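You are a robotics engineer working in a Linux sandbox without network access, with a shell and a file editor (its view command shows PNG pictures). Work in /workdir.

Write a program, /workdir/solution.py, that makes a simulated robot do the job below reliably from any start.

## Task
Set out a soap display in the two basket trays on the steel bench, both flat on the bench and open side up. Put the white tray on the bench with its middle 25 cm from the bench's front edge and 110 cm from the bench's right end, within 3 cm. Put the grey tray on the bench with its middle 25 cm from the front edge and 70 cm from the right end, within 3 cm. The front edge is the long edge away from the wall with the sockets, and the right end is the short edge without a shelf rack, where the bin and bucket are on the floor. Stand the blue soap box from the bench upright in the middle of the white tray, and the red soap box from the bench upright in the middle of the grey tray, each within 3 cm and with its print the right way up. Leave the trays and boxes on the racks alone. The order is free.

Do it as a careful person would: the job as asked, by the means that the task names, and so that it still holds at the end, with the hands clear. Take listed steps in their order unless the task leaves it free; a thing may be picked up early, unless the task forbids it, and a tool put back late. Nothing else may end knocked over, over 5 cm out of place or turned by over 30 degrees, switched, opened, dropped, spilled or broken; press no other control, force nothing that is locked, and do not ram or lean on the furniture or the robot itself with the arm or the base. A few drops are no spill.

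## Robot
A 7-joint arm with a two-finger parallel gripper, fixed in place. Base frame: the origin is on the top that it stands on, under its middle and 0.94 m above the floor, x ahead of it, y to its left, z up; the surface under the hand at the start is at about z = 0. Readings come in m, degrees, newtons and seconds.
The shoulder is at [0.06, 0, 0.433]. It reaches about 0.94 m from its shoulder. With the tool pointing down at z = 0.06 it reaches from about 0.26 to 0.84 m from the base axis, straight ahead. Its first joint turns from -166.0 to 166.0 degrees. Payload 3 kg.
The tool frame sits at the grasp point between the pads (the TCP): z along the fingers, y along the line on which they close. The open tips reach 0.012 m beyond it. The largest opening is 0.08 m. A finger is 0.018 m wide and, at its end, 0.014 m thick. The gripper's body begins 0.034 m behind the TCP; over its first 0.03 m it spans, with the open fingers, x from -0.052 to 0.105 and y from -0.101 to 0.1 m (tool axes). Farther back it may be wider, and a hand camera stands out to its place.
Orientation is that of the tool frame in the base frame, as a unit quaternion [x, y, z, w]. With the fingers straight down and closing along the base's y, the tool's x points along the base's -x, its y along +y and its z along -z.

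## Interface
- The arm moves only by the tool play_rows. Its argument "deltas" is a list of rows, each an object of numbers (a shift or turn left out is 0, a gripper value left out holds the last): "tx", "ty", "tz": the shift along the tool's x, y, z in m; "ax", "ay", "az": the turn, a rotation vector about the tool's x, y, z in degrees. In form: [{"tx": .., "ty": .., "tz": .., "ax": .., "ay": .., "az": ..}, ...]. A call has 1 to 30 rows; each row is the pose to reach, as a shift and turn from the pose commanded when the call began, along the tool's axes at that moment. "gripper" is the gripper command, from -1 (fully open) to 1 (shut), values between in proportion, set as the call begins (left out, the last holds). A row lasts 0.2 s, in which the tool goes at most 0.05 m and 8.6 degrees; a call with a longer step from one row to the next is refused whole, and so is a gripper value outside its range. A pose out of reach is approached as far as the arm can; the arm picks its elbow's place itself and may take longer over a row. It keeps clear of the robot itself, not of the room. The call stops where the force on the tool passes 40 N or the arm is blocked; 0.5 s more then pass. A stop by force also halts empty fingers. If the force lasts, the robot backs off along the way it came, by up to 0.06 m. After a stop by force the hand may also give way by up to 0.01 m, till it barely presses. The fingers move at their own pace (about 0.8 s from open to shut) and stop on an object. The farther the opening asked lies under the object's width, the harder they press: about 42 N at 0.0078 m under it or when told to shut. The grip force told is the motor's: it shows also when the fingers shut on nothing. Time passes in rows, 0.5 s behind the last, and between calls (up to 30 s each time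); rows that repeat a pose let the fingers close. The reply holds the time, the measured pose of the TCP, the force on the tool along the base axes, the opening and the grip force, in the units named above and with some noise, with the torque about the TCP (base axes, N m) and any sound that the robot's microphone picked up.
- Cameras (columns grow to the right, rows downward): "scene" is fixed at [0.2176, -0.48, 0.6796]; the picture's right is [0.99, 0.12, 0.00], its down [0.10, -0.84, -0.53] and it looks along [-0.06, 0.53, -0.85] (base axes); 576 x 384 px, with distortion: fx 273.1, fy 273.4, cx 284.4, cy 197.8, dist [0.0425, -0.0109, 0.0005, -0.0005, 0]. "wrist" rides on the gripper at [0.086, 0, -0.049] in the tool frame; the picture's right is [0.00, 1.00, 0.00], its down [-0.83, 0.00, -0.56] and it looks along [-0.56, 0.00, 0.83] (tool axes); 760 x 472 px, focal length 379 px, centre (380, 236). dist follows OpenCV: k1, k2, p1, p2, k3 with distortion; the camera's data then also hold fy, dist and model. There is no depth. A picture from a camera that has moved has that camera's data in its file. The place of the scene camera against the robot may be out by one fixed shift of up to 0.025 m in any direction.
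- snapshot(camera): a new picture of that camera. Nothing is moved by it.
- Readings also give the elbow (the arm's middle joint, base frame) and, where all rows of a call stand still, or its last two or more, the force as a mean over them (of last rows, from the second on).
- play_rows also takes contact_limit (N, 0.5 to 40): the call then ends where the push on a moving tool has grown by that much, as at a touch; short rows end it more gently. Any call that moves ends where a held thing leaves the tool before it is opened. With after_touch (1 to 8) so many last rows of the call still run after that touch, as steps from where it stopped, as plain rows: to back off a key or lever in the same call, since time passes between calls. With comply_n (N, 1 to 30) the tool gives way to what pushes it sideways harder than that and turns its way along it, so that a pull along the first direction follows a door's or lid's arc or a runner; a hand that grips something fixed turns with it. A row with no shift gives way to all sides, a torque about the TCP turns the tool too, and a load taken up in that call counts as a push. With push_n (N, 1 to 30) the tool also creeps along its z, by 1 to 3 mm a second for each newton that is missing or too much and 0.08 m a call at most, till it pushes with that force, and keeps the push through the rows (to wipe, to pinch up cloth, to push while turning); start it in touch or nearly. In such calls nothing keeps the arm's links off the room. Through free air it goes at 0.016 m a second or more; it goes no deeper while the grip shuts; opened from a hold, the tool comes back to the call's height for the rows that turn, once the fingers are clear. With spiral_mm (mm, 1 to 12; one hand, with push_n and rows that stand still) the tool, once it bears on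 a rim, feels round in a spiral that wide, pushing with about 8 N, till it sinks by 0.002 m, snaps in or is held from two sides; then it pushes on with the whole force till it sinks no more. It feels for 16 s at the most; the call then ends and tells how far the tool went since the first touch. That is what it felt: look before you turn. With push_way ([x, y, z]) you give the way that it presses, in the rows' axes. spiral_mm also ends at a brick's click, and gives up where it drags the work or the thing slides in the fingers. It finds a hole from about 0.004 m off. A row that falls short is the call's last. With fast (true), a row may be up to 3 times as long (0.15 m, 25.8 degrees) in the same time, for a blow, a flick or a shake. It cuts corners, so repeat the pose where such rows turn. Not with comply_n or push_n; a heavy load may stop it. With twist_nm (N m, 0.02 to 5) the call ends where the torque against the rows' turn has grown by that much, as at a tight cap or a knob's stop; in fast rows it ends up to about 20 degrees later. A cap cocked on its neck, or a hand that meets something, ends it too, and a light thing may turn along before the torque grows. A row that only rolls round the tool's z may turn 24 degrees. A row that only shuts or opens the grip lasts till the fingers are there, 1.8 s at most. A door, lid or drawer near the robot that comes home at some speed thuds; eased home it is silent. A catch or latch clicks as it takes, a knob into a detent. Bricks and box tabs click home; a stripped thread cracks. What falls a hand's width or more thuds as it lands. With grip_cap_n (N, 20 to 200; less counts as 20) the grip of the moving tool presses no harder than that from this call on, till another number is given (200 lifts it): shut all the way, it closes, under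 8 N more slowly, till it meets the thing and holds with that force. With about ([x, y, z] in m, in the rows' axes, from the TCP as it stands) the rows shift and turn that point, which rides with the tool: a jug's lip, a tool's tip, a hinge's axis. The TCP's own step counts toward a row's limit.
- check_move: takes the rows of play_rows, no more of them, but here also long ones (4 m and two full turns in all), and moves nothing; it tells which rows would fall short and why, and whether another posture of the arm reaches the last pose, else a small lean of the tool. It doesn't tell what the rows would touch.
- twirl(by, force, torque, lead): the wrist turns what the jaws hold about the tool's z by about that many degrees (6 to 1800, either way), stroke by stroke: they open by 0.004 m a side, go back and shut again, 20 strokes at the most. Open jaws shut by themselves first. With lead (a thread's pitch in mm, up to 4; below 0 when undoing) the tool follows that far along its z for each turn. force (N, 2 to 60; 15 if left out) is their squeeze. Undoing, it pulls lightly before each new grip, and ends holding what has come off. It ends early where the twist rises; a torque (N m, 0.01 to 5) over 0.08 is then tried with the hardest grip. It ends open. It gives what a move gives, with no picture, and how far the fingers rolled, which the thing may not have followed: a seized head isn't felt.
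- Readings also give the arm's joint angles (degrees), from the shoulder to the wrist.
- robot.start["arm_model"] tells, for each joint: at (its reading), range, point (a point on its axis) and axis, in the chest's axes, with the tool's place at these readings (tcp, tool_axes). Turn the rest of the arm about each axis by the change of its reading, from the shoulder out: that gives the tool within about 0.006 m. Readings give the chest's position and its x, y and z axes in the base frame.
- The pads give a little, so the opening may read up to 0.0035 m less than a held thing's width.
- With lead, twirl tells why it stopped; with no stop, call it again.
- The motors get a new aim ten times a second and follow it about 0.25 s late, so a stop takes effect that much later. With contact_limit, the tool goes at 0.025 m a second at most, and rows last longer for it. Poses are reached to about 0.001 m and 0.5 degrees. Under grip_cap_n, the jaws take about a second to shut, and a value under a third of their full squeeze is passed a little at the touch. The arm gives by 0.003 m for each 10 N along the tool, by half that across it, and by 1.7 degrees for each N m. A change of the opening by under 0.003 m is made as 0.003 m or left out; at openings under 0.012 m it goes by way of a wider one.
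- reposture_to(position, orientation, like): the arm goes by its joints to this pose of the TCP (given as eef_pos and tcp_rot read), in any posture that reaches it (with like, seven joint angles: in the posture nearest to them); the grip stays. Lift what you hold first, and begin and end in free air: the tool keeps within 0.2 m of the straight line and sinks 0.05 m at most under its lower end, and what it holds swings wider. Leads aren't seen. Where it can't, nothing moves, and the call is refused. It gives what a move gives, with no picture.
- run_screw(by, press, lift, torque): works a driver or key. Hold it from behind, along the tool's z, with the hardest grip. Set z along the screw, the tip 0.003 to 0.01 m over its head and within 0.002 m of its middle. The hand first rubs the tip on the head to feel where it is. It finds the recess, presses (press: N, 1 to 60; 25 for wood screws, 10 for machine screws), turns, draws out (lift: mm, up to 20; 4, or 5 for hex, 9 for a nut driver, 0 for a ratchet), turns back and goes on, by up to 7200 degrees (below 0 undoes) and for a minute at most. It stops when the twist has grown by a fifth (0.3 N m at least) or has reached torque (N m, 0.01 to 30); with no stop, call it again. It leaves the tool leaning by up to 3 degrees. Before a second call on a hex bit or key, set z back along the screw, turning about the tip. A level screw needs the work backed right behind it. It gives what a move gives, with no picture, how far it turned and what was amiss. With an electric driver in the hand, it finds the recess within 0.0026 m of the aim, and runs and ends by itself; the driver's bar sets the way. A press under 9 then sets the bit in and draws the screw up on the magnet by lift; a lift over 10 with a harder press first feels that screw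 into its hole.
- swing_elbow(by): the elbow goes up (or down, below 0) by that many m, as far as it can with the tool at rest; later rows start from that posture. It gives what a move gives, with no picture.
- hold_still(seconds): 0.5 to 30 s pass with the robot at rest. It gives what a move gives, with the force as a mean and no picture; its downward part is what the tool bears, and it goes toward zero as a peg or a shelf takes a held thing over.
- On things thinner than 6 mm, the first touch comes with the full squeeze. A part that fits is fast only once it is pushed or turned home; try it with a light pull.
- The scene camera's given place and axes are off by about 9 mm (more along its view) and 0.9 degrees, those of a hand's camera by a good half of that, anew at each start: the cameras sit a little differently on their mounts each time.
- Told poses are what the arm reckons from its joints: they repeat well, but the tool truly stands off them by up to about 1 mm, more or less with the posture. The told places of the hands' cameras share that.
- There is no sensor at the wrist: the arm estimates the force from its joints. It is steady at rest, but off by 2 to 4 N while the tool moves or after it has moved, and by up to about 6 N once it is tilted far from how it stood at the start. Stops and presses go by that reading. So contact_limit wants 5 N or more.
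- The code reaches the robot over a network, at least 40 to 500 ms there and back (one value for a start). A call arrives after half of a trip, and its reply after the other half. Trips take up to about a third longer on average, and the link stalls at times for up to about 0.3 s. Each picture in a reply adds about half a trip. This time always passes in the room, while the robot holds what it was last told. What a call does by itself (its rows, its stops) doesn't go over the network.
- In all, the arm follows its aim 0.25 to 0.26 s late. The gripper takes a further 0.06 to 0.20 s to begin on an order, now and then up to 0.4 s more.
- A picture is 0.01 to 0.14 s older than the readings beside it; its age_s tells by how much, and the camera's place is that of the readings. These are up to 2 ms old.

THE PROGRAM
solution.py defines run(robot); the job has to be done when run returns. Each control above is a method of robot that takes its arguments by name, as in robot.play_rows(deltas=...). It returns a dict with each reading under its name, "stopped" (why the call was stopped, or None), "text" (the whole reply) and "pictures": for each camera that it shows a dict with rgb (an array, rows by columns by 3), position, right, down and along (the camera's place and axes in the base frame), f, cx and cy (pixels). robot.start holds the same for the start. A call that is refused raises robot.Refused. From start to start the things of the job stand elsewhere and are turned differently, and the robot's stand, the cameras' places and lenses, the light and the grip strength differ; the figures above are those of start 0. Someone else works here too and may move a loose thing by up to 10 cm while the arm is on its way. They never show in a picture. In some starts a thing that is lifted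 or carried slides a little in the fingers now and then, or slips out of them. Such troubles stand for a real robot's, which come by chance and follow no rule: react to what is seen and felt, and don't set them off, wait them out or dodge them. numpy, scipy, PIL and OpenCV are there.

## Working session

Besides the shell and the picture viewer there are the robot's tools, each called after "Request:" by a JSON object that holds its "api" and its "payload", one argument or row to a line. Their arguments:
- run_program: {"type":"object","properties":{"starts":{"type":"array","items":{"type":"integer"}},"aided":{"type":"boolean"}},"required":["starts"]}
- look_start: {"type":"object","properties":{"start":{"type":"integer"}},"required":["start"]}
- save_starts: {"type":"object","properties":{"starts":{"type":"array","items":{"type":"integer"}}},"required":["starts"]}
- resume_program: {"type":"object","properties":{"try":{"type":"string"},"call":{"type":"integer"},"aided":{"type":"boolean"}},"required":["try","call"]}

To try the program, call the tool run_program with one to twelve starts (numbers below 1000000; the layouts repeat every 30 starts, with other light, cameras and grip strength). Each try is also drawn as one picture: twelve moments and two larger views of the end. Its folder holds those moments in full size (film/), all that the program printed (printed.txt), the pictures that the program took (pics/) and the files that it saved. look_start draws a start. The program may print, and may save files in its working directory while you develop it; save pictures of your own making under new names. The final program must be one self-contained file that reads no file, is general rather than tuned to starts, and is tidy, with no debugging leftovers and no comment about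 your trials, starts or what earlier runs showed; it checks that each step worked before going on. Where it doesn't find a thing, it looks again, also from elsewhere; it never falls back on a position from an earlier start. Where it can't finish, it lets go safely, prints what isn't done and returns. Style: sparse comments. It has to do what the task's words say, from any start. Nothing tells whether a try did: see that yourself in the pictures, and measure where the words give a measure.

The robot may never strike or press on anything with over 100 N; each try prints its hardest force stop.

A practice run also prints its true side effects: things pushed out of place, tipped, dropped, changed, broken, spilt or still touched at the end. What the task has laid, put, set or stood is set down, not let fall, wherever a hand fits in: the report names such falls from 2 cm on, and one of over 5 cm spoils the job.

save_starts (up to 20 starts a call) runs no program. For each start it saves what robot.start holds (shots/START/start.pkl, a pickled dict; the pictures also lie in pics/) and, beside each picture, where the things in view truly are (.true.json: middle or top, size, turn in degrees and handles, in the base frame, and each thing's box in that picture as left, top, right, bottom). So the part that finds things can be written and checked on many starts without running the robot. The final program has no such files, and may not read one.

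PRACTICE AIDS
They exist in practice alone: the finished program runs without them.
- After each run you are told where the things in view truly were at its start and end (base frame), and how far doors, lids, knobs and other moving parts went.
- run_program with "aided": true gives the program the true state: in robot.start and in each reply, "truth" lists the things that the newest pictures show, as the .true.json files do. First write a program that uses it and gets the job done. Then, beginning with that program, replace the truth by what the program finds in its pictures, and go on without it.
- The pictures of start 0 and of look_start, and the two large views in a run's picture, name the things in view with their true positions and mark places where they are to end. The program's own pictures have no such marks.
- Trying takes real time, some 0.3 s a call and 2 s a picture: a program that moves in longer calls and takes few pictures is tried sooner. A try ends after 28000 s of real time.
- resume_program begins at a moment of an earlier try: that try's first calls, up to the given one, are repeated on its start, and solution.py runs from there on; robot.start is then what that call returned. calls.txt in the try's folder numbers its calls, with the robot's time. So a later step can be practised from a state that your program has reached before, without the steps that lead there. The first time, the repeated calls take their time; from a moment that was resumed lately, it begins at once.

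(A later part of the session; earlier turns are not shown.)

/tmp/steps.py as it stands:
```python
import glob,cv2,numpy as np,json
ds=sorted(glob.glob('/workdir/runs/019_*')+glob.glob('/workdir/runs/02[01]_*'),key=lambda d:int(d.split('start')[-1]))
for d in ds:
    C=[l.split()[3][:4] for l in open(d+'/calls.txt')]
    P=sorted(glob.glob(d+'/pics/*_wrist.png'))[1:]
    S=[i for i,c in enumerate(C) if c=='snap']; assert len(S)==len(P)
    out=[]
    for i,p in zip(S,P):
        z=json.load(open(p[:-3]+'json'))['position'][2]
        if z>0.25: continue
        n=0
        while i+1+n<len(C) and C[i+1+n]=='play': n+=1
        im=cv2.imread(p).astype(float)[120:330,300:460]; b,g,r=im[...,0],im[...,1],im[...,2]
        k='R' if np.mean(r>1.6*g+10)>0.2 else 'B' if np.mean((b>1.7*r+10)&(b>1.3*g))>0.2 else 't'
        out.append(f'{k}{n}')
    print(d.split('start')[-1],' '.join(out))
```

Request:
{"api": "run_program", "payload": {
  "starts": [3000,3033,3066,3099,3132,3165,3198,3231,3264,3297]
}}

```text
start 3000: the program ran to its end; ended at 339 s after 139 calls; force stops 0; side effects: none; picture: runs/033_start3000/film.png
truly, at the start (base frame, m): basket tray middle [0.37, 0.176, 0.038], turned 10.0 degrees; stocking bench top top [0.677, 0.223, 0.0], turned 0.0 degrees; basket tray middle [0.897, 0.073, 0.038], turned -10.0 degrees; soap box middle [0.516, -0.06, 0.038], turned 0.0 degrees; tray top [0.37, 0.176, 0.003], turned 10.0 degrees; soap box middle [0.707, -0.154, 0.038], turned 0.0 degrees; grey tray top [0.897, 0.073, 0.003], turned -10.0 degrees; price checker switch middle [0.672, 0.445, 0.06], turned to 8.0 degrees (shut 8.0, open -8.0); price checker middle [0.535, 0.495, 0.095], turned 0.0 degrees; price checker cord middle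 [0.707, 0.634, 0.017]; print key middle [0.88, 0.473, 0.081], slid to -0.0 (shut 0.0, open 0.003); label printer middle [0.91, 0.503, 0.038], turned 0.0 degrees; printer switch middle [0.945, 0.473, 0.08], turned to 8.0 degrees (shut 8.0, open -8.0); printer lid middle [0.91, 0.573, 0.082], turned to -0.0 degrees (shut 0.0, open 100.0)
truly, at the end (base frame, m): basket tray middle [0.422, 0.023, 0.038], turned 1.0 degrees; stocking bench top top [0.677, 0.223, 0.0], turned 0.0 degrees; basket tray middle [0.822, 0.023, 0.038], turned 0.0 degrees; soap box middle [0.423, 0.022, 0.041], turned 0.0 degrees; soap box middle [0.82, 0.025, 0.041], turned 0.0 degrees
truly, parts that move: price checker switch turns from 8 (shut) to -8 (open) degrees: 8 at the start, 8 to 8 on the way, 8 at the end; print key slides from 0 (shut) to 3 (open) mm: -0 at the start, -0 to -0 on the way, -0 at the end; printer switch turns from 8 (shut) to -8 (open) degrees: 8 at the start, 8 to 8 on the way, 8 at the end; printer lid turns from 0 (shut) to 100 (open) degrees: -0 at the start, -0 to -0 on the way, -0 at the end; top drawer unit drawer slides from 0 (shut) to 465 (open) mm: 0 at the start, 0 to 0 on the way, 0 at the end; second drawer unit drawer slides from 0 (shut) to 465 (open) mm: 0 at the start, 0 to 0 on the way, 0 at the end
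Done: both trays are in place, each with its box upright in the middle.

start 3033: the program ran to its end; ended at 301 s after 141 calls; force stops 0; side effects: none; picture: runs/033_start3033/film.png
truly, at the start (base frame, m): basket tray middle [0.353, 0.231, 0.038], turned 10.0 degrees; stocking bench top top [0.627, 0.273, 0.0], turned 0.0 degrees; basket tray middle [0.85, 0.22, 0.038], turned -10.0 degrees; soap box middle [0.428, -0.105, 0.038], turned 0.0 degrees; tray top [0.353, 0.231, 0.003], turned 10.0 degrees; soap box middle [0.681, -0.117, 0.038], turned 0.0 degrees; grey tray top [0.85, 0.22, 0.003], turned -10.0 degrees; price checker middle [0.485, 0.545, 0.095], turned 0.0 degrees; price checker switch middle [0.622, 0.495, 0.06], turned to 8.0 degrees (shut 8.0, open -8.0)
truly, at the end (base frame, m): basket tray middle [0.372, 0.074, 0.038], turned 0.0 degrees; stocking bench top top [0.627, 0.273, 0.0], turned 0.0 degrees; basket tray middle [0.777, 0.074, 0.038], turned 0.0 degrees; soap box middle [0.375, 0.074, 0.041], turned 0.0 degrees; tray top [0.372, 0.074, 0.003], turned 0.0 degrees; soap box middle [0.775, 0.079, 0.041], turned 0.0 degrees; grey tray top [0.777, 0.074, 0.003], turned 0.0 degrees
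truly, parts that move: price checker switch turns from 8 (shut) to -8 (open) degrees: 8 at the start, 8 to 8 on the way, 8 at the end; top drawer unit drawer slides from 0 (shut) to 465 (open) mm: 0 at the start, 0 to 0 on the way, 0 at the end; second drawer unit drawer slides from 0 (shut) to 465 (open) mm: 0 at the start, 0 to 0 on the way, 0 at the end; print key slides from 0 (shut) to 3 (open) mm: -0 at the start, -0 to -0 on the way, -0 at the end; printer switch turns from 8 (shut) to -8 (open) degrees: 8 at the start, 8 to 8 on the way, 8 at the end; printer lid turns from 0 (shut) to 100 (open) degrees: -0 at the start, -0 to -0 on the way, -0 at the end
Done: both trays are in place, each with its box upright in the middle.

start 3066: the program ran to its end; ended at 236 s after 132 calls; force stops 0; side effects: none; picture: runs/033_start3066/film.png
truly, at the start (base frame, m): basket tray middle [0.725, 0.491, 0.038], turned -125.0 degrees; stocking bench top top [0.634, 0.248, 0.0], turned -135.0 degrees; basket tray middle [0.386, 0.212, 0.038], turned -145.0 degrees; soap box middle [0.457, 0.61, 0.038], turned -135.0 degrees; tray top [0.725, 0.491, 0.003], turned -125.0 degrees; soap box middle [0.257, 0.469, 0.038], turned -135.0 degrees; grey tray top [0.386, 0.212, 0.003], turned -145.0 degrees
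truly, at the end (base frame, m): basket tray middle [0.671, 0.564, 0.038], turned -136.0 degrees; stocking bench top top [0.634, 0.248, 0.0], turned -135.0 degrees; basket tray middle [0.383, 0.279, 0.038], turned -137.0 degrees; soap box middle [0.67, 0.562, 0.041], turned -136.0 degrees; soap box middle [0.385, 0.278, 0.041], turned -137.0 degrees
truly, parts that move: print key slides from 0 (shut) to 3 (open) mm: -0 at the start, -0 to -0 on the way, -0 at the end; printer switch turns from 8 (shut) to -8 (open) degrees: 8 at the start, 8 to 8 on the way, 8 at the end; price checker switch turns from 8 (shut) to -8 (open) degrees: 8 at the start, 8 to 8 on the way, 8 at the end
Done: both trays are in place, each with its box upright in the middle.

start 3099: the program ran to its end; ended at 270 s after 137 calls; force stops 0; side effects: none; picture: runs/033_start3099/film.png
truly, at the start (base frame, m): basket tray middle [0.382, 0.193, 0.038], turned 10.0 degrees; stocking bench top top [0.677, 0.223, 0.0], turned 0.0 degrees; basket tray middle [0.906, 0.061, 0.038], turned -10.0 degrees; soap box middle [0.489, -0.072, 0.038], turned 0.0 degrees; tray top [0.382, 0.193, 0.003], turned 10.0 degrees; soap box middle [0.749, -0.174, 0.038], turned 0.0 degrees; grey tray top [0.906, 0.061, 0.003], turned -10.0 degrees
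truly, at the end (base frame, m): basket tray middle [0.417, 0.024, 0.038], turned 1.0 degrees; stocking bench top top [0.677, 0.223, 0.0], turned 0.0 degrees; basket tray middle [0.822, 0.024, 0.038], turned 0.0 degrees; soap box middle [0.418, 0.024, 0.041], turned 1.0 degrees; tray top [0.417, 0.024, 0.003], turned 1.0 degrees; soap box middle [0.821, 0.027, 0.041], turned 0.0 degrees; grey tray top [0.822, 0.024, 0.003], turned 0.0 degrees
truly, parts that move: top drawer unit drawer slides from 0 (shut) to 465 (open) mm: 0 at the start, 0 to 0 on the way, 0 at the end; second drawer unit drawer slides from 0 (shut) to 465 (open) mm: 0 at the start, 0 to 0 on the way, 0 at the end; kitchen scale tare button slides from 0 (shut) to 2 (open) mm: -0 at the start, -0 to -0 on the way, -0 at the end
Done: both trays are in place, each with its box upright in the middle.

start 3132: the program ran to its end; ended at 272 s after 138 calls; force stops 0; side effects: none; picture: runs/033_start3132/film.png
truly, at the start (base frame, m): basket tray middle [0.78, 0.474, 0.038], turned -125.0 degrees; basket tray middle [0.444, 0.122, 0.038], turned -145.0 degrees; soap box middle [0.494, 0.579, 0.038], turned -135.0 degrees; tray top [0.78, 0.474, 0.003], turned -125.0 degrees; soap box middle [0.326, 0.405, 0.038], turned -135.0 degrees; grey tray top [0.444, 0.122, 0.003], turned -145.0 degrees
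truly, at the end (base frame, m): basket tray middle [0.706, 0.526, 0.038], turned -137.0 degrees; stocking bench top top [0.669, 0.212, 0.0], turned -135.0 degrees; basket tray middle [0.424, 0.248, 0.038], turned -136.0 degrees; soap box middle [0.705, 0.523, 0.041], turned -137.0 degrees; soap box middle [0.424, 0.243, 0.041], turned -136.0 degrees
truly, parts that move: print key slides from 0 (shut) to 3 (open) mm: -0 at the start, -0 to -0 on the way, -0 at the end; printer switch turns from 8 (shut) to -8 (open) degrees: 8 at the start, 8 to 8 on the way, 8 at the end; price checker switch turns from 8 (shut) to -8 (open) degrees: 8 at the start, 8 to 8 on the way, 8 at the end; printer lid turns from 0 (shut) to 100 (open) degrees: -0 at the start, -0 to -0 on the way, -0 at the end
Done: both trays are in place, each with its box upright in the middle.

start 3165: the program ran to its end; ended at 299 s after 137 calls; force stops 0; side effects: none; picture: runs/033_start3165/film.png
truly, at the start (base frame, m): basket tray middle [0.363, 0.173, 0.038], turned 10.0 degrees; stocking bench top top [0.677, 0.223, 0.0], turned 0.0 degrees; basket tray middle [0.892, 0.13, 0.038], turned -10.0 degrees; soap box middle [0.534, -0.104, 0.038], turned 0.0 degrees; tray top [0.363, 0.173, 0.003], turned 10.0 degrees; soap box middle [0.784, -0.158, 0.038], turned 0.0 degrees; grey tray top [0.892, 0.13, 0.003], turned -10.0 degrees
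truly, at the end (base frame, m): basket tray middle [0.417, 0.025, 0.038], turned 1.0 degrees; stocking bench top top [0.677, 0.223, 0.0], turned 0.0 degrees; basket tray middle [0.822, 0.024, 0.038], turned 0.0 degrees; soap box middle [0.419, 0.023, 0.041], turned 1.0 degrees; tray top [0.417, 0.025, 0.003], turned 1.0 degrees; soap box middle [0.82, 0.024, 0.041], turned -1.0 degrees
truly, parts that move: kitchen scale tare button slides from 0 (shut) to 2 (open) mm: -0 at the start, -0 to -0 on the way, -0 at the end; price checker switch turns from 8 (shut) to -8 (open) degrees: 8 at the start, 8 to 8 on the way, 8 at the end; print key slides from 0 (shut) to 3 (open) mm: -0 at the start, -0 to -0 on the way, -0 at the end; printer switch turns from 8 (shut) to -8 (open) degrees: 8 at the start, 8 to 8 on the way, 8 at the end
Done: both trays are in place, each with its box upright in the middle.

start 3198: the program ran to its end; ended at 269 s after 139 calls; force stops 0; side effects: none; picture: runs/033_start3198/film.png
truly, at the start (base frame, m): basket tray middle [0.39, -0.093, 0.038], turned -35.0 degrees; stocking bench top top [0.707, -0.25, 0.0], turned -45.0 degrees; basket tray middle [0.769, -0.438, 0.038], turned -55.0 degrees; soap box middle [0.333, -0.357, 0.038], turned -45.0 degrees; tray top [0.39, -0.093, 0.003], turned -35.0 degrees; soap box middle [0.433, -0.566, 0.038], turned -45.0 degrees; grey tray top [0.769, -0.438, 0.003], turned -55.0 degrees
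truly, at the end (base frame, m): basket tray middle [0.384, -0.209, 0.038], turned -44.0 degrees; stocking bench top top [0.707, -0.25, 0.0], turned -45.0 degrees; basket tray middle [0.67, -0.495, 0.038], turned -44.0 degrees; soap box middle [0.385, -0.21, 0.041], turned -43.0 degrees; soap box middle [0.67, -0.49, 0.041], turned -44.0 degrees
truly, parts that move: kitchen scale tare button slides from 0 (shut) to 2 (open) mm: -0 at the start, -0 to -0 on the way, -0 at the end; price checker switch turns from 8 (shut) to -8 (open) degrees: 8 at the start, 8 to 8 on the way, 8 at the end; print key slides from 0 (shut) to 3 (open) mm: -0 at the start, -0 to -0 on the way, -0 at the end; printer switch turns from 8 (shut) to -8 (open) degrees: 8 at the start, 8 to 8 on the way, 8 at the end
Done: both trays are in place, each with its box upright in the middle.

start 3231: the program ran to its end; ended at 242 s after 116 calls; force stops 0; side effects: none; picture: runs/033_start3231/film.png
truly, at the start (base frame, m): basket tray middle [0.353, 0.223, 0.038], turned 10.0 degrees; stocking bench top top [0.627, 0.273, 0.0], turned 0.0 degrees; basket tray middle [0.861, 0.113, 0.038], turned -10.0 degrees; soap box middle [0.496, -0.115, 0.038], turned 0.0 degrees; tray top [0.353, 0.223, 0.003], turned 10.0 degrees; soap box middle [0.707, -0.116, 0.038], turned 0.0 degrees; grey tray top [0.861, 0.113, 0.003], turned -10.0 degrees; price checker middle [0.485, 0.545, 0.095], turned 0.0 degrees; price checker switch middle [0.622, 0.495, 0.06], turned to 8.0 degrees (shut 8.0, open -8.0)
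truly, at the end (base frame, m): basket tray middle [0.373, 0.073, 0.038], turned 0.0 degrees; stocking bench top top [0.627, 0.273, 0.0], turned 0.0 degrees; basket tray middle [0.781, 0.072, 0.038], turned -1.0 degrees; soap box middle [0.374, 0.074, 0.041], turned 1.0 degrees; tray top [0.373, 0.073, 0.003], turned 0.0 degrees; soap box middle [0.78, 0.074, 0.041], turned -2.0 degrees; grey tray top [0.781, 0.072, 0.003], turned -1.0 degrees
truly, parts that move: price checker switch turns from 8 (shut) to -8 (open) degrees: 8 at the start, 8 to 8 on the way, 8 at the end; top drawer unit drawer slides from 0 (shut) to 465 (open) mm: 0 at the start, 0 to 0 on the way, 0 at the end; second drawer unit drawer slides from 0 (shut) to 465 (open) mm: 0 at the start, 0 to 0 on the way, 0 at the end; printer switch turns from 8 (shut) to -8 (open) degrees: 8 at the start, 8 to 8 on the way, 8 at the end
Done: both trays are in place, each with its box upright in the middle.

start 3264: the program ran to its end; ended at 234 s after 106 calls; force stops 0; side effects: none; picture: runs/033_start3264/film.png
truly, at the start (base frame, m): basket tray middle [0.404, -0.748, 0.038], turned 145.0 degrees; stocking bench top top [0.212, -0.669, 0.0], turned 135.0 degrees; basket tray middle [0.086, -0.469, 0.038], turned 125.0 degrees; soap box middle [0.557, -0.574, 0.038], turned 135.0 degrees; tray top [0.404, -0.748, 0.003], turned 145.0 degrees; soap box middle [0.351, -0.308, 0.038], turned 135.0 degrees; grey tray top [0.086, -0.469, 0.003], turned 125.0 degrees; microfibre cloth middle [-0.217, -0.174, 0.018], its own corners [[-0.159, -0.283, 0.004], [-0.304, -0.22, 0.003], [-0.221, -0.076, 0.003], [-0.164, -0.152, 0.032]], 33% lying open; rubber stamp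 middle [-0.308, -0.47, 0.039], turned 145.0 degrees; printer switch middle [-0.154, -0.656, 0.08], turned to 8.0 degrees (shut 8.0, open -8.0); print key middle [-0.108, -0.702, 0.081], slid to -0.0 (shut 0.0, open 0.003); index card middle [-0.4, -0.385, 0.001], turned 137.0 degrees; label printer middle [-0.15, -0.702, 0.038], turned 135.0 degrees; printer lid middle [-0.2, -0.752, 0.082], turned to -0.0 degrees (shut 0.0, open 100.0)
truly, at the end (base frame, m): basket tray middle [0.527, -0.706, 0.038], turned 134.0 degrees; stocking bench top top [0.212, -0.669, 0.0], turned 135.0 degrees; basket tray middle [0.245, -0.421, 0.038], turned 134.0 degrees; soap box middle [0.528, -0.704, 0.041], turned 134.0 degrees; soap box middle [0.246, -0.42, 0.041], turned 134.0 degrees
truly, parts that move: printer switch turns from 8 (shut) to -8 (open) degrees: 8 at the start, 8 to 8 on the way, 8 at the end; print key slides from 0 (shut) to 3 (open) mm: -0 at the start, -0 to -0 on the way, -0 at the end; printer lid turns from 0 (shut) to 100 (open) degrees: -0 at the start, -0 to -0 on the way, -0 at the end; price checker switch turns from 8 (shut) to -8 (open) degrees: 8 at the start, 8 to 8 on the way, 8 at the end; kitchen scale tare button slides from 0 (shut) to 2 (open) mm: -0 at the start, -0 to -0 on the way, -0 at the end
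Done: both trays are in place, each with its box upright in the middle.

start 3297: the program ran to its end; ended at 275 s after 121 calls; force stops 0; side effects: none; picture: runs/033_start3297/film.png
truly, at the start (base frame, m): basket tray middle [0.345, 0.263, 0.038], turned 10.0 degrees; stocking bench top top [0.677, 0.323, 0.0], turned 0.0 degrees; basket tray middle [0.878, 0.206, 0.038], turned -10.0 degrees; soap box middle [0.546, -0.049, 0.038], turned 0.0 degrees; tray top [0.345, 0.263, 0.003], turned 10.0 degrees; soap box middle [0.761, -0.059, 0.038], turned 0.0 degrees; grey tray top [0.878, 0.206, 0.003], turned -10.0 degrees; price checker middle [0.535, 0.595, 0.095], turned 0.0 degrees; print key middle [0.88, 0.573, 0.081], slid to -0.0 (shut 0.0, open 0.003)
truly, at the end (base frame, m): basket tray middle [0.422, 0.123, 0.038], turned 1.0 degrees; stocking bench top top [0.677, 0.323, 0.0], turned 0.0 degrees; basket tray middle [0.825, 0.123, 0.038], turned 1.0 degrees; soap box middle [0.425, 0.123, 0.041], turned 1.0 degrees; tray top [0.422, 0.123, 0.003], turned 1.0 degrees; soap box middle [0.823, 0.125, 0.041], turned 1.0 degrees; grey tray top [0.825, 0.123, 0.003], turned 1.0 degrees
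truly, parts that move: print key slides from 0 (shut) to 3 (open) mm: -0 at the start, -0 to -0 on the way, -0 at the end; top drawer unit drawer slides from 0 (shut) to 465 (open) mm: 0 at the start, 0 to 0 on the way, 0 at the end; second drawer unit drawer slides from 0 (shut) to 465 (open) mm: 0 at the start, 0 to 0 on the way, 0 at the end
Done: both trays are in place, each with its box upright in the middle.
```

```bash
cd /workdir; cat > /tmp/ends.txt <<'E'
3000 .677 .223 0 .422 .023 .822 .023 .423 .022 .82 .025
3033 .627 .273 0 .372 .074 .777 .074 .375 .074 .775 .079
3066 .634 .248 -135 .671 .564 .383 .279 .67 .562 .385 .278
3099 .677 .223 0 .417 .024 .822 .024 .418 .024 .821 .027
3132 .669 .212 -135 .706 .526 .424 .248 .705 .523 .424 .243
3165 .677 .223 0 .417 .025 .822 .024 .419 .023 .82 .024
3198 .707 -.25 -45 .384 -.209 .67 -.495 .385 -.21 .67 -.49
3231 .627 .273 0 .373 .073 .781 .072 .374 .074 .78 .074
3264 .212 -.669 135 .527 -.706 .245 -.421 .528 -.704 .246 -.42
3297 .677 .323 0 .422 .123 .825 .123 .425 .123 .823 .125
E
python3 - <<'E'
import re
s=open('/tmp/m.py').read(); s=re.sub(r'D="""[^"]*"""','D=open("/tmp/ends.txt").read()',s); open('/tmp/m.py','w').write(s)
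s=open('/tmp/steps.py').read(); s=s.replace("glob.glob('/workdir/runs/019_*')+glob.glob('/workdir/runs/02[01]_*')","glob.glob('/workdir/runs/03[3-9]_*')").replace("(b>1.7*r+10)&(b>1.3*g))>0.2","(b>2.2*r+10)&(b>1.5*g))>0.2"); open('/tmp/steps.py','w').write(s)
E
python3 /tmp/m.py; python3 /tmp/steps.py
```

```text
max mm (white, grey, blue, red) [10.2  5.6  3.2  5.4] mean [5.8 3.6 2.2 3.2]
3000 B8 t7 R9 R7 t7 t7
3033 B8 t7 t1 R8 t7 t7
3066 R1 R8 t7 B8 t7 t7
3099 B8 t7 R6 R8 t7 t7
3132 R8 t7 B8 t7 t7 t7
3165 B8 t7 R6 R8 t7 t7
3198 B8 t7 R9 R7 t7 t7
3231 B1 B8 R9 t7 t7
3264 R8 B8 t7 t7
3297 B8 t7 R8 t7 t7
```

Request:
{"api": "run_program", "payload": {
  "starts": [6001,6034,6067,6100,6133,6166,6199,6232,6265,6298]
}}

```text
start 6001: the program ran to its end; ended at 273 s after 133 calls; force stops 0; side effects: none; picture: runs/034_start6001/film.png
truly, at the start (base frame, m): basket tray middle [0.78, 0.468, 0.038], turned -125.0 degrees; basket tray middle [0.479, 0.103, 0.038], turned -145.0 degrees; soap box middle [0.517, 0.648, 0.038], turned -135.0 degrees; soap box middle [0.355, 0.393, 0.038], turned -135.0 degrees; grey tray top [0.479, 0.103, 0.003], turned -145.0 degrees; print key middle [0.702, -0.108, 0.081], slid to -0.0 (shut 0.0, open 0.003); printer switch middle [0.656, -0.154, 0.08], turned to 8.0 degrees (shut 8.0, open -8.0); label printer middle [0.702, -0.15, 0.038], turned -135.0 degrees; price checker switch middle [0.829, 0.059, 0.06], turned to 8.0 degrees (shut 8.0, open -8.0); printer lid middle [0.752, -0.2, 0.082], turned to -0.0 degrees (shut 0.0, open 100.0); rubber stamp middle [0.47, -0.307, 0.039], turned -125.0 degrees; price checker plug middle [0.923, -0.16, 0.11], turned -135.0 degrees; price checker cord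 middle [0.938, -0.1, 0.017]; label printer plug middle [0.697, -0.386, 0.11], turned -135.0 degrees; label printer cord middle [0.714, -0.343, 0.019]
truly, at the end (base frame, m): basket tray middle [0.703, 0.526, 0.038], turned -137.0 degrees; stocking bench top top [0.669, 0.212, 0.0], turned -135.0 degrees; basket tray middle [0.42, 0.245, 0.038], turned -136.0 degrees; soap box middle [0.702, 0.526, 0.041], turned -137.0 degrees; soap box middle [0.421, 0.246, 0.041], turned -136.0 degrees
truly, parts that move: print key slides from 0 (shut) to 3 (open) mm: -0 at the start, -0 to -0 on the way, -0 at the end; printer switch turns from 8 (shut) to -8 (open) degrees: 8 at the start, 8 to 8 on the way, 8 at the end; price checker switch turns from 8 (shut) to -8 (open) degrees: 8 at the start, 8 to 8 on the way, 8 at the end; printer lid turns from 0 (shut) to 100 (open) degrees: -0 at the start, -0 to -0 on the way, -0 at the end
Done: both trays are in place, each with its box upright in the middle.

start 6034: the program ran to its end; ended at 275 s after 121 calls; force stops 0; side effects: none; picture: runs/034_start6034/film.png
truly, at the start (base frame, m): basket tray middle [0.35, 0.22, 0.038], turned 10.0 degrees; stocking bench top top [0.627, 0.273, 0.0], turned 0.0 degrees; basket tray middle [0.859, 0.14, 0.038], turned -10.0 degrees; soap box middle [0.408, -0.053, 0.038], turned 0.0 degrees; tray top [0.35, 0.22, 0.003], turned 10.0 degrees; soap box middle [0.764, -0.124, 0.038], turned 0.0 degrees; grey tray top [0.859, 0.14, 0.003], turned -10.0 degrees
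truly, at the end (base frame, m): basket tray middle [0.371, 0.073, 0.038], turned 1.0 degrees; stocking bench top top [0.627, 0.273, 0.0], turned 0.0 degrees; basket tray middle [0.777, 0.074, 0.038], turned -1.0 degrees; soap box middle [0.373, 0.074, 0.041], turned 1.0 degrees; soap box middle [0.776, 0.076, 0.041], turned -1.0 degrees
truly, parts that move: kitchen scale tare button slides from 0 (shut) to 2 (open) mm: -0 at the start, -0 to -0 on the way, -0 at the end; price checker switch turns from 8 (shut) to -8 (open) degrees: 8 at the start, 8 to 8 on the way, 8 at the end
Done: both trays are in place, each with its box upright in the middle.

start 6067: the program ran to its end; ended at 231 s after 121 calls; force stops 0; side effects: none; picture: runs/034_start6067/film.png
truly, at the start (base frame, m): basket tray middle [0.871, -0.292, 0.038], turned -170.0 degrees; stocking bench top top [0.623, -0.323, 0.0], turned 180.0 degrees; basket tray middle [0.409, -0.208, 0.038], turned 170.0 degrees; soap box middle [0.778, 0.102, 0.038], turned 180.0 degrees; tray top [0.871, -0.292, 0.003], turned -170.0 degrees; soap box middle [0.533, 0.069, 0.038], turned 180.0 degrees; grey tray top [0.409, -0.208, 0.003], turned 170.0 degrees
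truly, at the end (base frame, m): basket tray middle [0.87, -0.125, 0.038], turned 178.0 degrees; stocking bench top top [0.623, -0.323, 0.0], turned 180.0 degrees; basket tray middle [0.472, -0.122, 0.038], turned 179.0 degrees; soap box middle [0.869, -0.127, 0.041], turned 178.0 degrees; soap box middle [0.47, -0.125, 0.041], turned 179.0 degrees
truly, parts that move: print key slides from 0 (shut) to 3 (open) mm: -0 at the start, -0 to -0 on the way, -0 at the end; printer switch turns from 8 (shut) to -8 (open) degrees: 8 at the start, 8 to 8 on the way, 8 at the end; price checker switch turns from 8 (shut) to -8 (open) degrees: 8 at the start, 8 to 8 on the way, 8 at the end
Done: both trays are in place, each with its box upright in the middle.

start 6100: the program ran to its end; ended at 279 s after 148 calls; force stops 0; side effects: none; picture: runs/034_start6100/film.png
truly, at the start (base frame, m): basket tray middle [0.371, -0.114, 0.038], turned -35.0 degrees; stocking bench top top [0.707, -0.25, 0.0], turned -45.0 degrees; basket tray middle [0.762, -0.462, 0.038], turned -55.0 degrees; soap box middle [0.273, -0.395, 0.038], turned -45.0 degrees; tray top [0.371, -0.114, 0.003], turned -35.0 degrees; soap box middle [0.49, -0.599, 0.038], turned -45.0 degrees; grey tray top [0.762, -0.462, 0.003], turned -55.0 degrees
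truly, at the end (base frame, m): basket tray middle [0.386, -0.209, 0.038], turned -43.0 degrees; stocking bench top top [0.707, -0.25, 0.0], turned -45.0 degrees; basket tray middle [0.672, -0.494, 0.038], turned -44.0 degrees; soap box middle [0.391, -0.209, 0.041], turned -43.0 degrees; soap box middle [0.675, -0.492, 0.041], turned -44.0 degrees; grey tray top [0.672, -0.494, 0.003], turned -44.0 degrees
truly, parts that move: top drawer unit drawer slides from 0 (shut) to 465 (open) mm: 0 at the start, 0 to 0 on the way, 0 at the end; second drawer unit drawer slides from 0 (shut) to 465 (open) mm: 0 at the start, 0 to 0 on the way, 0 at the end; price checker switch turns from 8 (shut) to -8 (open) degrees: 8 at the start, 8 to 8 on the way, 8 at the end; print key slides from 0 (shut) to 3 (open) mm: -0 at the start, -0 to -0 on the way, -0 at the end; printer switch turns from 8 (shut) to -8 (open) degrees: 8 at the start, 8 to 8 on the way, 8 at the end
Done: both trays are in place, each with its box upright in the middle.

start 6133: the program ran to its end; ended at 232 s after 121 calls; force stops 0; side effects: none; picture: runs/034_start6133/film.png
truly, at the start (base frame, m): basket tray middle [0.423, 0.209, 0.038], turned 10.0 degrees; stocking bench top top [0.677, 0.323, 0.0], turned 0.0 degrees; basket tray middle [0.899, 0.165, 0.038], turned -10.0 degrees; soap box middle [0.449, -0.088, 0.038], turned 0.0 degrees; tray top [0.423, 0.209, 0.003], turned 10.0 degrees; soap box middle [0.763, -0.057, 0.038], turned 0.0 degrees; grey tray top [0.899, 0.165, 0.003], turned -10.0 degrees
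truly, at the end (base frame, m): basket tray middle [0.423, 0.122, 0.038], turned 1.0 degrees; stocking bench top top [0.677, 0.323, 0.0], turned 0.0 degrees; basket tray middle [0.826, 0.123, 0.038], turned 0.0 degrees; soap box middle [0.424, 0.121, 0.041], turned 0.0 degrees; tray top [0.423, 0.122, 0.003], turned 1.0 degrees; soap box middle [0.826, 0.122, 0.041], turned 0.0 degrees; grey tray top [0.826, 0.123, 0.003], turned 0.0 degrees
truly, parts that move: top drawer unit drawer slides from 0 (shut) to 465 (open) mm: 0 at the start, 0 to 0 on the way, 0 at the end; price checker switch turns from 8 (shut) to -8 (open) degrees: 8 at the start, 8 to 8 on the way, 8 at the end; second drawer unit drawer slides from 0 (shut) to 465 (open) mm: 0 at the start, 0 to 0 on the way, 0 at the end
Done: both trays are in place, each with its box upright in the middle.

start 6166: the program ran to its end; ended at 324 s after 149 calls; force stops 0; side effects: none; picture: runs/034_start6166/film.png
truly, at the start (base frame, m): basket tray middle [0.374, 0.233, 0.038], turned 10.0 degrees; stocking bench top top [0.627, 0.273, 0.0], turned 0.0 degrees; basket tray middle [0.857, 0.088, 0.038], turned -10.0 degrees; soap box middle [0.446, -0.038, 0.038], turned 0.0 degrees; tray top [0.374, 0.233, 0.003], turned 10.0 degrees; soap box middle [0.673, -0.133, 0.038], turned 0.0 degrees; grey tray top [0.857, 0.088, 0.003], turned -10.0 degrees; price checker middle [0.485, 0.545, 0.095], turned 0.0 degrees; price checker switch middle [0.622, 0.495, 0.06], turned to 8.0 degrees (shut 8.0, open -8.0)
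truly, at the end (base frame, m): basket tray middle [0.373, 0.073, 0.038], turned 0.0 degrees; stocking bench top top [0.627, 0.273, 0.0], turned 0.0 degrees; basket tray middle [0.775, 0.074, 0.038], turned 0.0 degrees; soap box middle [0.375, 0.073, 0.041], turned 0.0 degrees; soap box middle [0.775, 0.076, 0.041], turned 0.0 degrees
truly, parts that move: price checker switch turns from 8 (shut) to -8 (open) degrees: 8 at the start, 8 to 8 on the way, 8 at the end; top drawer unit drawer slides from 0 (shut) to 465 (open) mm: 0 at the start, 0 to 0 on the way, 0 at the end; printer lid turns from 0 (shut) to 100 (open) degrees: -0 at the start, -0 to -0 on the way, -0 at the end; second drawer unit drawer slides from 0 (shut) to 465 (open) mm: 0 at the start, 0 to 0 on the way, 0 at the end
Done: both trays are in place, each with its box upright in the middle.

start 6199: the program ran to its end; ended at 275 s after 150 calls; force stops 0; side effects: none; picture: runs/034_start6199/film.png
truly, at the start (base frame, m): basket tray middle [0.365, 0.074, 0.038], turned 10.0 degrees; stocking bench top top [0.627, 0.173, 0.0], turned 0.0 degrees; basket tray middle [0.857, 0.124, 0.038], turned -10.0 degrees; soap box middle [0.491, -0.156, 0.038], turned 0.0 degrees; tray top [0.365, 0.074, 0.003], turned 10.0 degrees; soap box middle [0.661, -0.209, 0.038], turned 0.0 degrees; grey tray top [0.857, 0.124, 0.003], turned -10.0 degrees; price checker switch middle [0.622, 0.395, 0.06], turned to 8.0 degrees (shut 8.0, open -8.0)
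truly, at the end (base frame, m): basket tray middle [0.375, -0.027, 0.038], turned 1.0 degrees; stocking bench top top [0.627, 0.173, 0.0], turned 0.0 degrees; basket tray middle [0.778, -0.027, 0.038], turned 0.0 degrees; soap box middle [0.376, -0.027, 0.041], turned 1.0 degrees; soap box middle [0.777, -0.025, 0.041], turned 0.0 degrees
truly, parts that move: price checker switch turns from 8 (shut) to -8 (open) degrees: 8 at the start, 8 to 8 on the way, 8 at the end; top drawer unit drawer slides from 0 (shut) to 465 (open) mm: 0 at the start, 0 to 0 on the way, 0 at the end; second drawer unit drawer slides from 0 (shut) to 465 (open) mm: 0 at the start, 0 to 0 on the way, 0 at the end; print key slides from 0 (shut) to 3 (open) mm: -0 at the start, -0 to -0 on the way, -0 at the end; printer switch turns from 8 (shut) to -8 (open) degrees: 8 at the start, 8 to 8 on the way, 8 at the end
Done: both trays are in place, each with its box upright in the middle.

start 6232: the program ran to its end; ended at 311 s after 162 calls; force stops 0; side effects: none; picture: runs/034_start6232/film.png
truly, at the start (base frame, m): basket tray middle [0.367, 0.231, 0.038], turned 10.0 degrees; stocking bench top top [0.677, 0.323, 0.0], turned 0.0 degrees; basket tray middle [0.848, 0.247, 0.038], turned -10.0 degrees; soap box middle [0.41, -0.012, 0.038], turned 0.0 degrees; tray top [0.367, 0.231, 0.003], turned 10.0 degrees; soap box middle [0.731, -0.098, 0.038], turned 0.0 degrees; grey tray top [0.848, 0.247, 0.003], turned -10.0 degrees; kitchen scale tare button middle [0.23, 0.559, 0.019], slid to -0.0 (shut 0.0, open 0.002); price checker middle [0.535, 0.595, 0.095], turned 0.0 degrees; kitchen scale middle [0.175, 0.645, 0.009], turned 0.0 degrees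; sponge middle [0.01, 0.54, 0.016]; price checker switch middle [0.672, 0.545, 0.06], turned to 8.0 degrees (shut 8.0, open -8.0)
truly, at the end (base frame, m): basket tray middle [0.421, 0.124, 0.038], turned 1.0 degrees; stocking bench top top [0.677, 0.323, 0.0], turned 0.0 degrees; basket tray middle [0.823, 0.123, 0.038], turned 0.0 degrees; soap box middle [0.422, 0.124, 0.041], turned 1.0 degrees; tray top [0.421, 0.124, 0.003], turned 1.0 degrees; soap box middle [0.822, 0.126, 0.041], turned 0.0 degrees; grey tray top [0.823, 0.123, 0.003], turned 0.0 degrees
truly, parts that move: kitchen scale tare button slides from 0 (shut) to 2 (open) mm: -0 at the start, -0 to -0 on the way, -0 at the end; price checker switch turns from 8 (shut) to -8 (open) degrees: 8 at the start, 8 to 8 on the way, 8 at the end; top drawer unit drawer slides from 0 (shut) to 465 (open) mm: 0 at the start, 0 to 0 on the way, 0 at the end; second drawer unit drawer slides from 0 (shut) to 465 (open) mm: 0 at the start, 0 to 0 on the way, 0 at the end; printer lid turns from 0 (shut) to 100 (open) degrees: -0 at the start, -0 to -0 on the way, -0 at the end
Done: both trays are in place, each with its box upright in the middle.

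start 6265: the program ran to its end; ended at 264 s after 121 calls; force stops 0; side effects: none; picture: runs/034_start6265/film.png
truly, at the start (base frame, m): basket tray middle [0.338, 0.159, 0.038], turned 10.0 degrees; stocking bench top top [0.677, 0.323, 0.0], turned 0.0 degrees; basket tray middle [0.858, 0.265, 0.038], turned -10.0 degrees; soap box middle [0.444, -0.062, 0.038], turned 0.0 degrees; tray top [0.338, 0.159, 0.003], turned 10.0 degrees; soap box middle [0.776, -0.101, 0.038], turned 0.0 degrees; grey tray top [0.858, 0.265, 0.003], turned -10.0 degrees
truly, at the end (base frame, m): basket tray middle [0.421, 0.124, 0.038], turned 2.0 degrees; stocking bench top top [0.677, 0.323, 0.0], turned 0.0 degrees; basket tray middle [0.83, 0.123, 0.038], turned 0.0 degrees; soap box middle [0.423, 0.124, 0.041], turned 2.0 degrees; soap box middle [0.83, 0.127, 0.041], turned 1.0 degrees
truly, parts that move: kitchen scale tare button slides from 0 (shut) to 2 (open) mm: -0 at the start, -0 to -0 on the way, -0 at the end; price checker switch turns from 8 (shut) to -8 (open) degrees: 8 at the start, 8 to 8 on the way, 8 at the end; print key slides from 0 (shut) to 3 (open) mm: -0 at the start, -0 to -0 on the way, -0 at the end
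Done: both trays are in place, each with its box upright in the middle.

start 6298: the program ran to its end; ended at 270 s after 139 calls; force stops 0; side effects: none; picture: runs/034_start6298/film.png
truly, at the start (base frame, m): basket tray middle [0.394, 0.147, 0.038], turned 10.0 degrees; stocking bench top top [0.627, 0.273, 0.0], turned 0.0 degrees; basket tray middle [0.858, 0.137, 0.038], turned -10.0 degrees; soap box middle [0.491, -0.136, 0.038], turned 0.0 degrees; tray top [0.394, 0.147, 0.003], turned 10.0 degrees; soap box middle [0.723, -0.11, 0.038], turned 0.0 degrees; grey tray top [0.858, 0.137, 0.003], turned -10.0 degrees
truly, at the end (base frame, m): basket tray middle [0.375, 0.072, 0.038], turned 0.0 degrees; stocking bench top top [0.627, 0.273, 0.0], turned 0.0 degrees; basket tray middle [0.779, 0.073, 0.038], turned 0.0 degrees; soap box middle [0.376, 0.073, 0.041], turned 0.0 degrees; soap box middle [0.779, 0.075, 0.041], turned 0.0 degrees
truly, parts that move: kitchen scale tare button slides from 0 (shut) to 2 (open) mm: -0 at the start, -0 to -0 on the way, -0 at the end
Done: both trays are in place, each with its box upright in the middle.
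```

```bash
cd /workdir; cat >> /tmp/ends.txt <<'E'
6001 .669 .212 -135 .703 .526 .42 .245 .702 .526 .421 .246
6034 .627 .273 0 .371 .073 .777 .074 .373 .074 .776 .076
6067 .623 -.323 180 .87 -.125 .472 -.122 .869 -.127 .47 -.125
6100 .707 -.25 -45 .386 -.209 .672 -.494 .391 -.209 .675 -.492
6133 .677 .323 0 .423 .122 .826 .123 .424 .121 .826 .122
6166 .627 .273 0 .373 .073 .775 .074 .375 .073 .775 .076
6199 .627 .173 0 .375 -.027 .778 -.027 .376 -.027 .777 -.025
6232 .677 .323 0 .421 .124 .823 .123 .422 .124 .822 .126
6265 .677 .323 0 .421 .124 .83 .123 .423 .124 .83 .127
6298 .627 .273 0 .375 .072 .779 .073 .376 .073 .779 .075
E
python3 /tmp/m.py; python3 /tmp/steps.py | tail -10
```

```text
max mm (white, grey, blue, red) [10.2  5.6  5.   5.4] mean [5.1 2.9 2.1 2.9]
6001 R8 t7 t1 B9 t7 t7
6034 B8 t7 R8 t7 t7
6067 R8 t7 B8 t7 t7
6100 B6 B8 t7 R1 R8 t7 t7
6133 B8 t7 R8 t7 t7
6166 B8 t7 t1 t7 R8 t7 t7
6199 B8 t7 R1 R9 R7 t7 t7
6232 B8 t7 R6 R6 R8 t7 t7
6265 B8 t7 R8 t7 t7
6298 B9 B7 t7 R8 t7 t7
```

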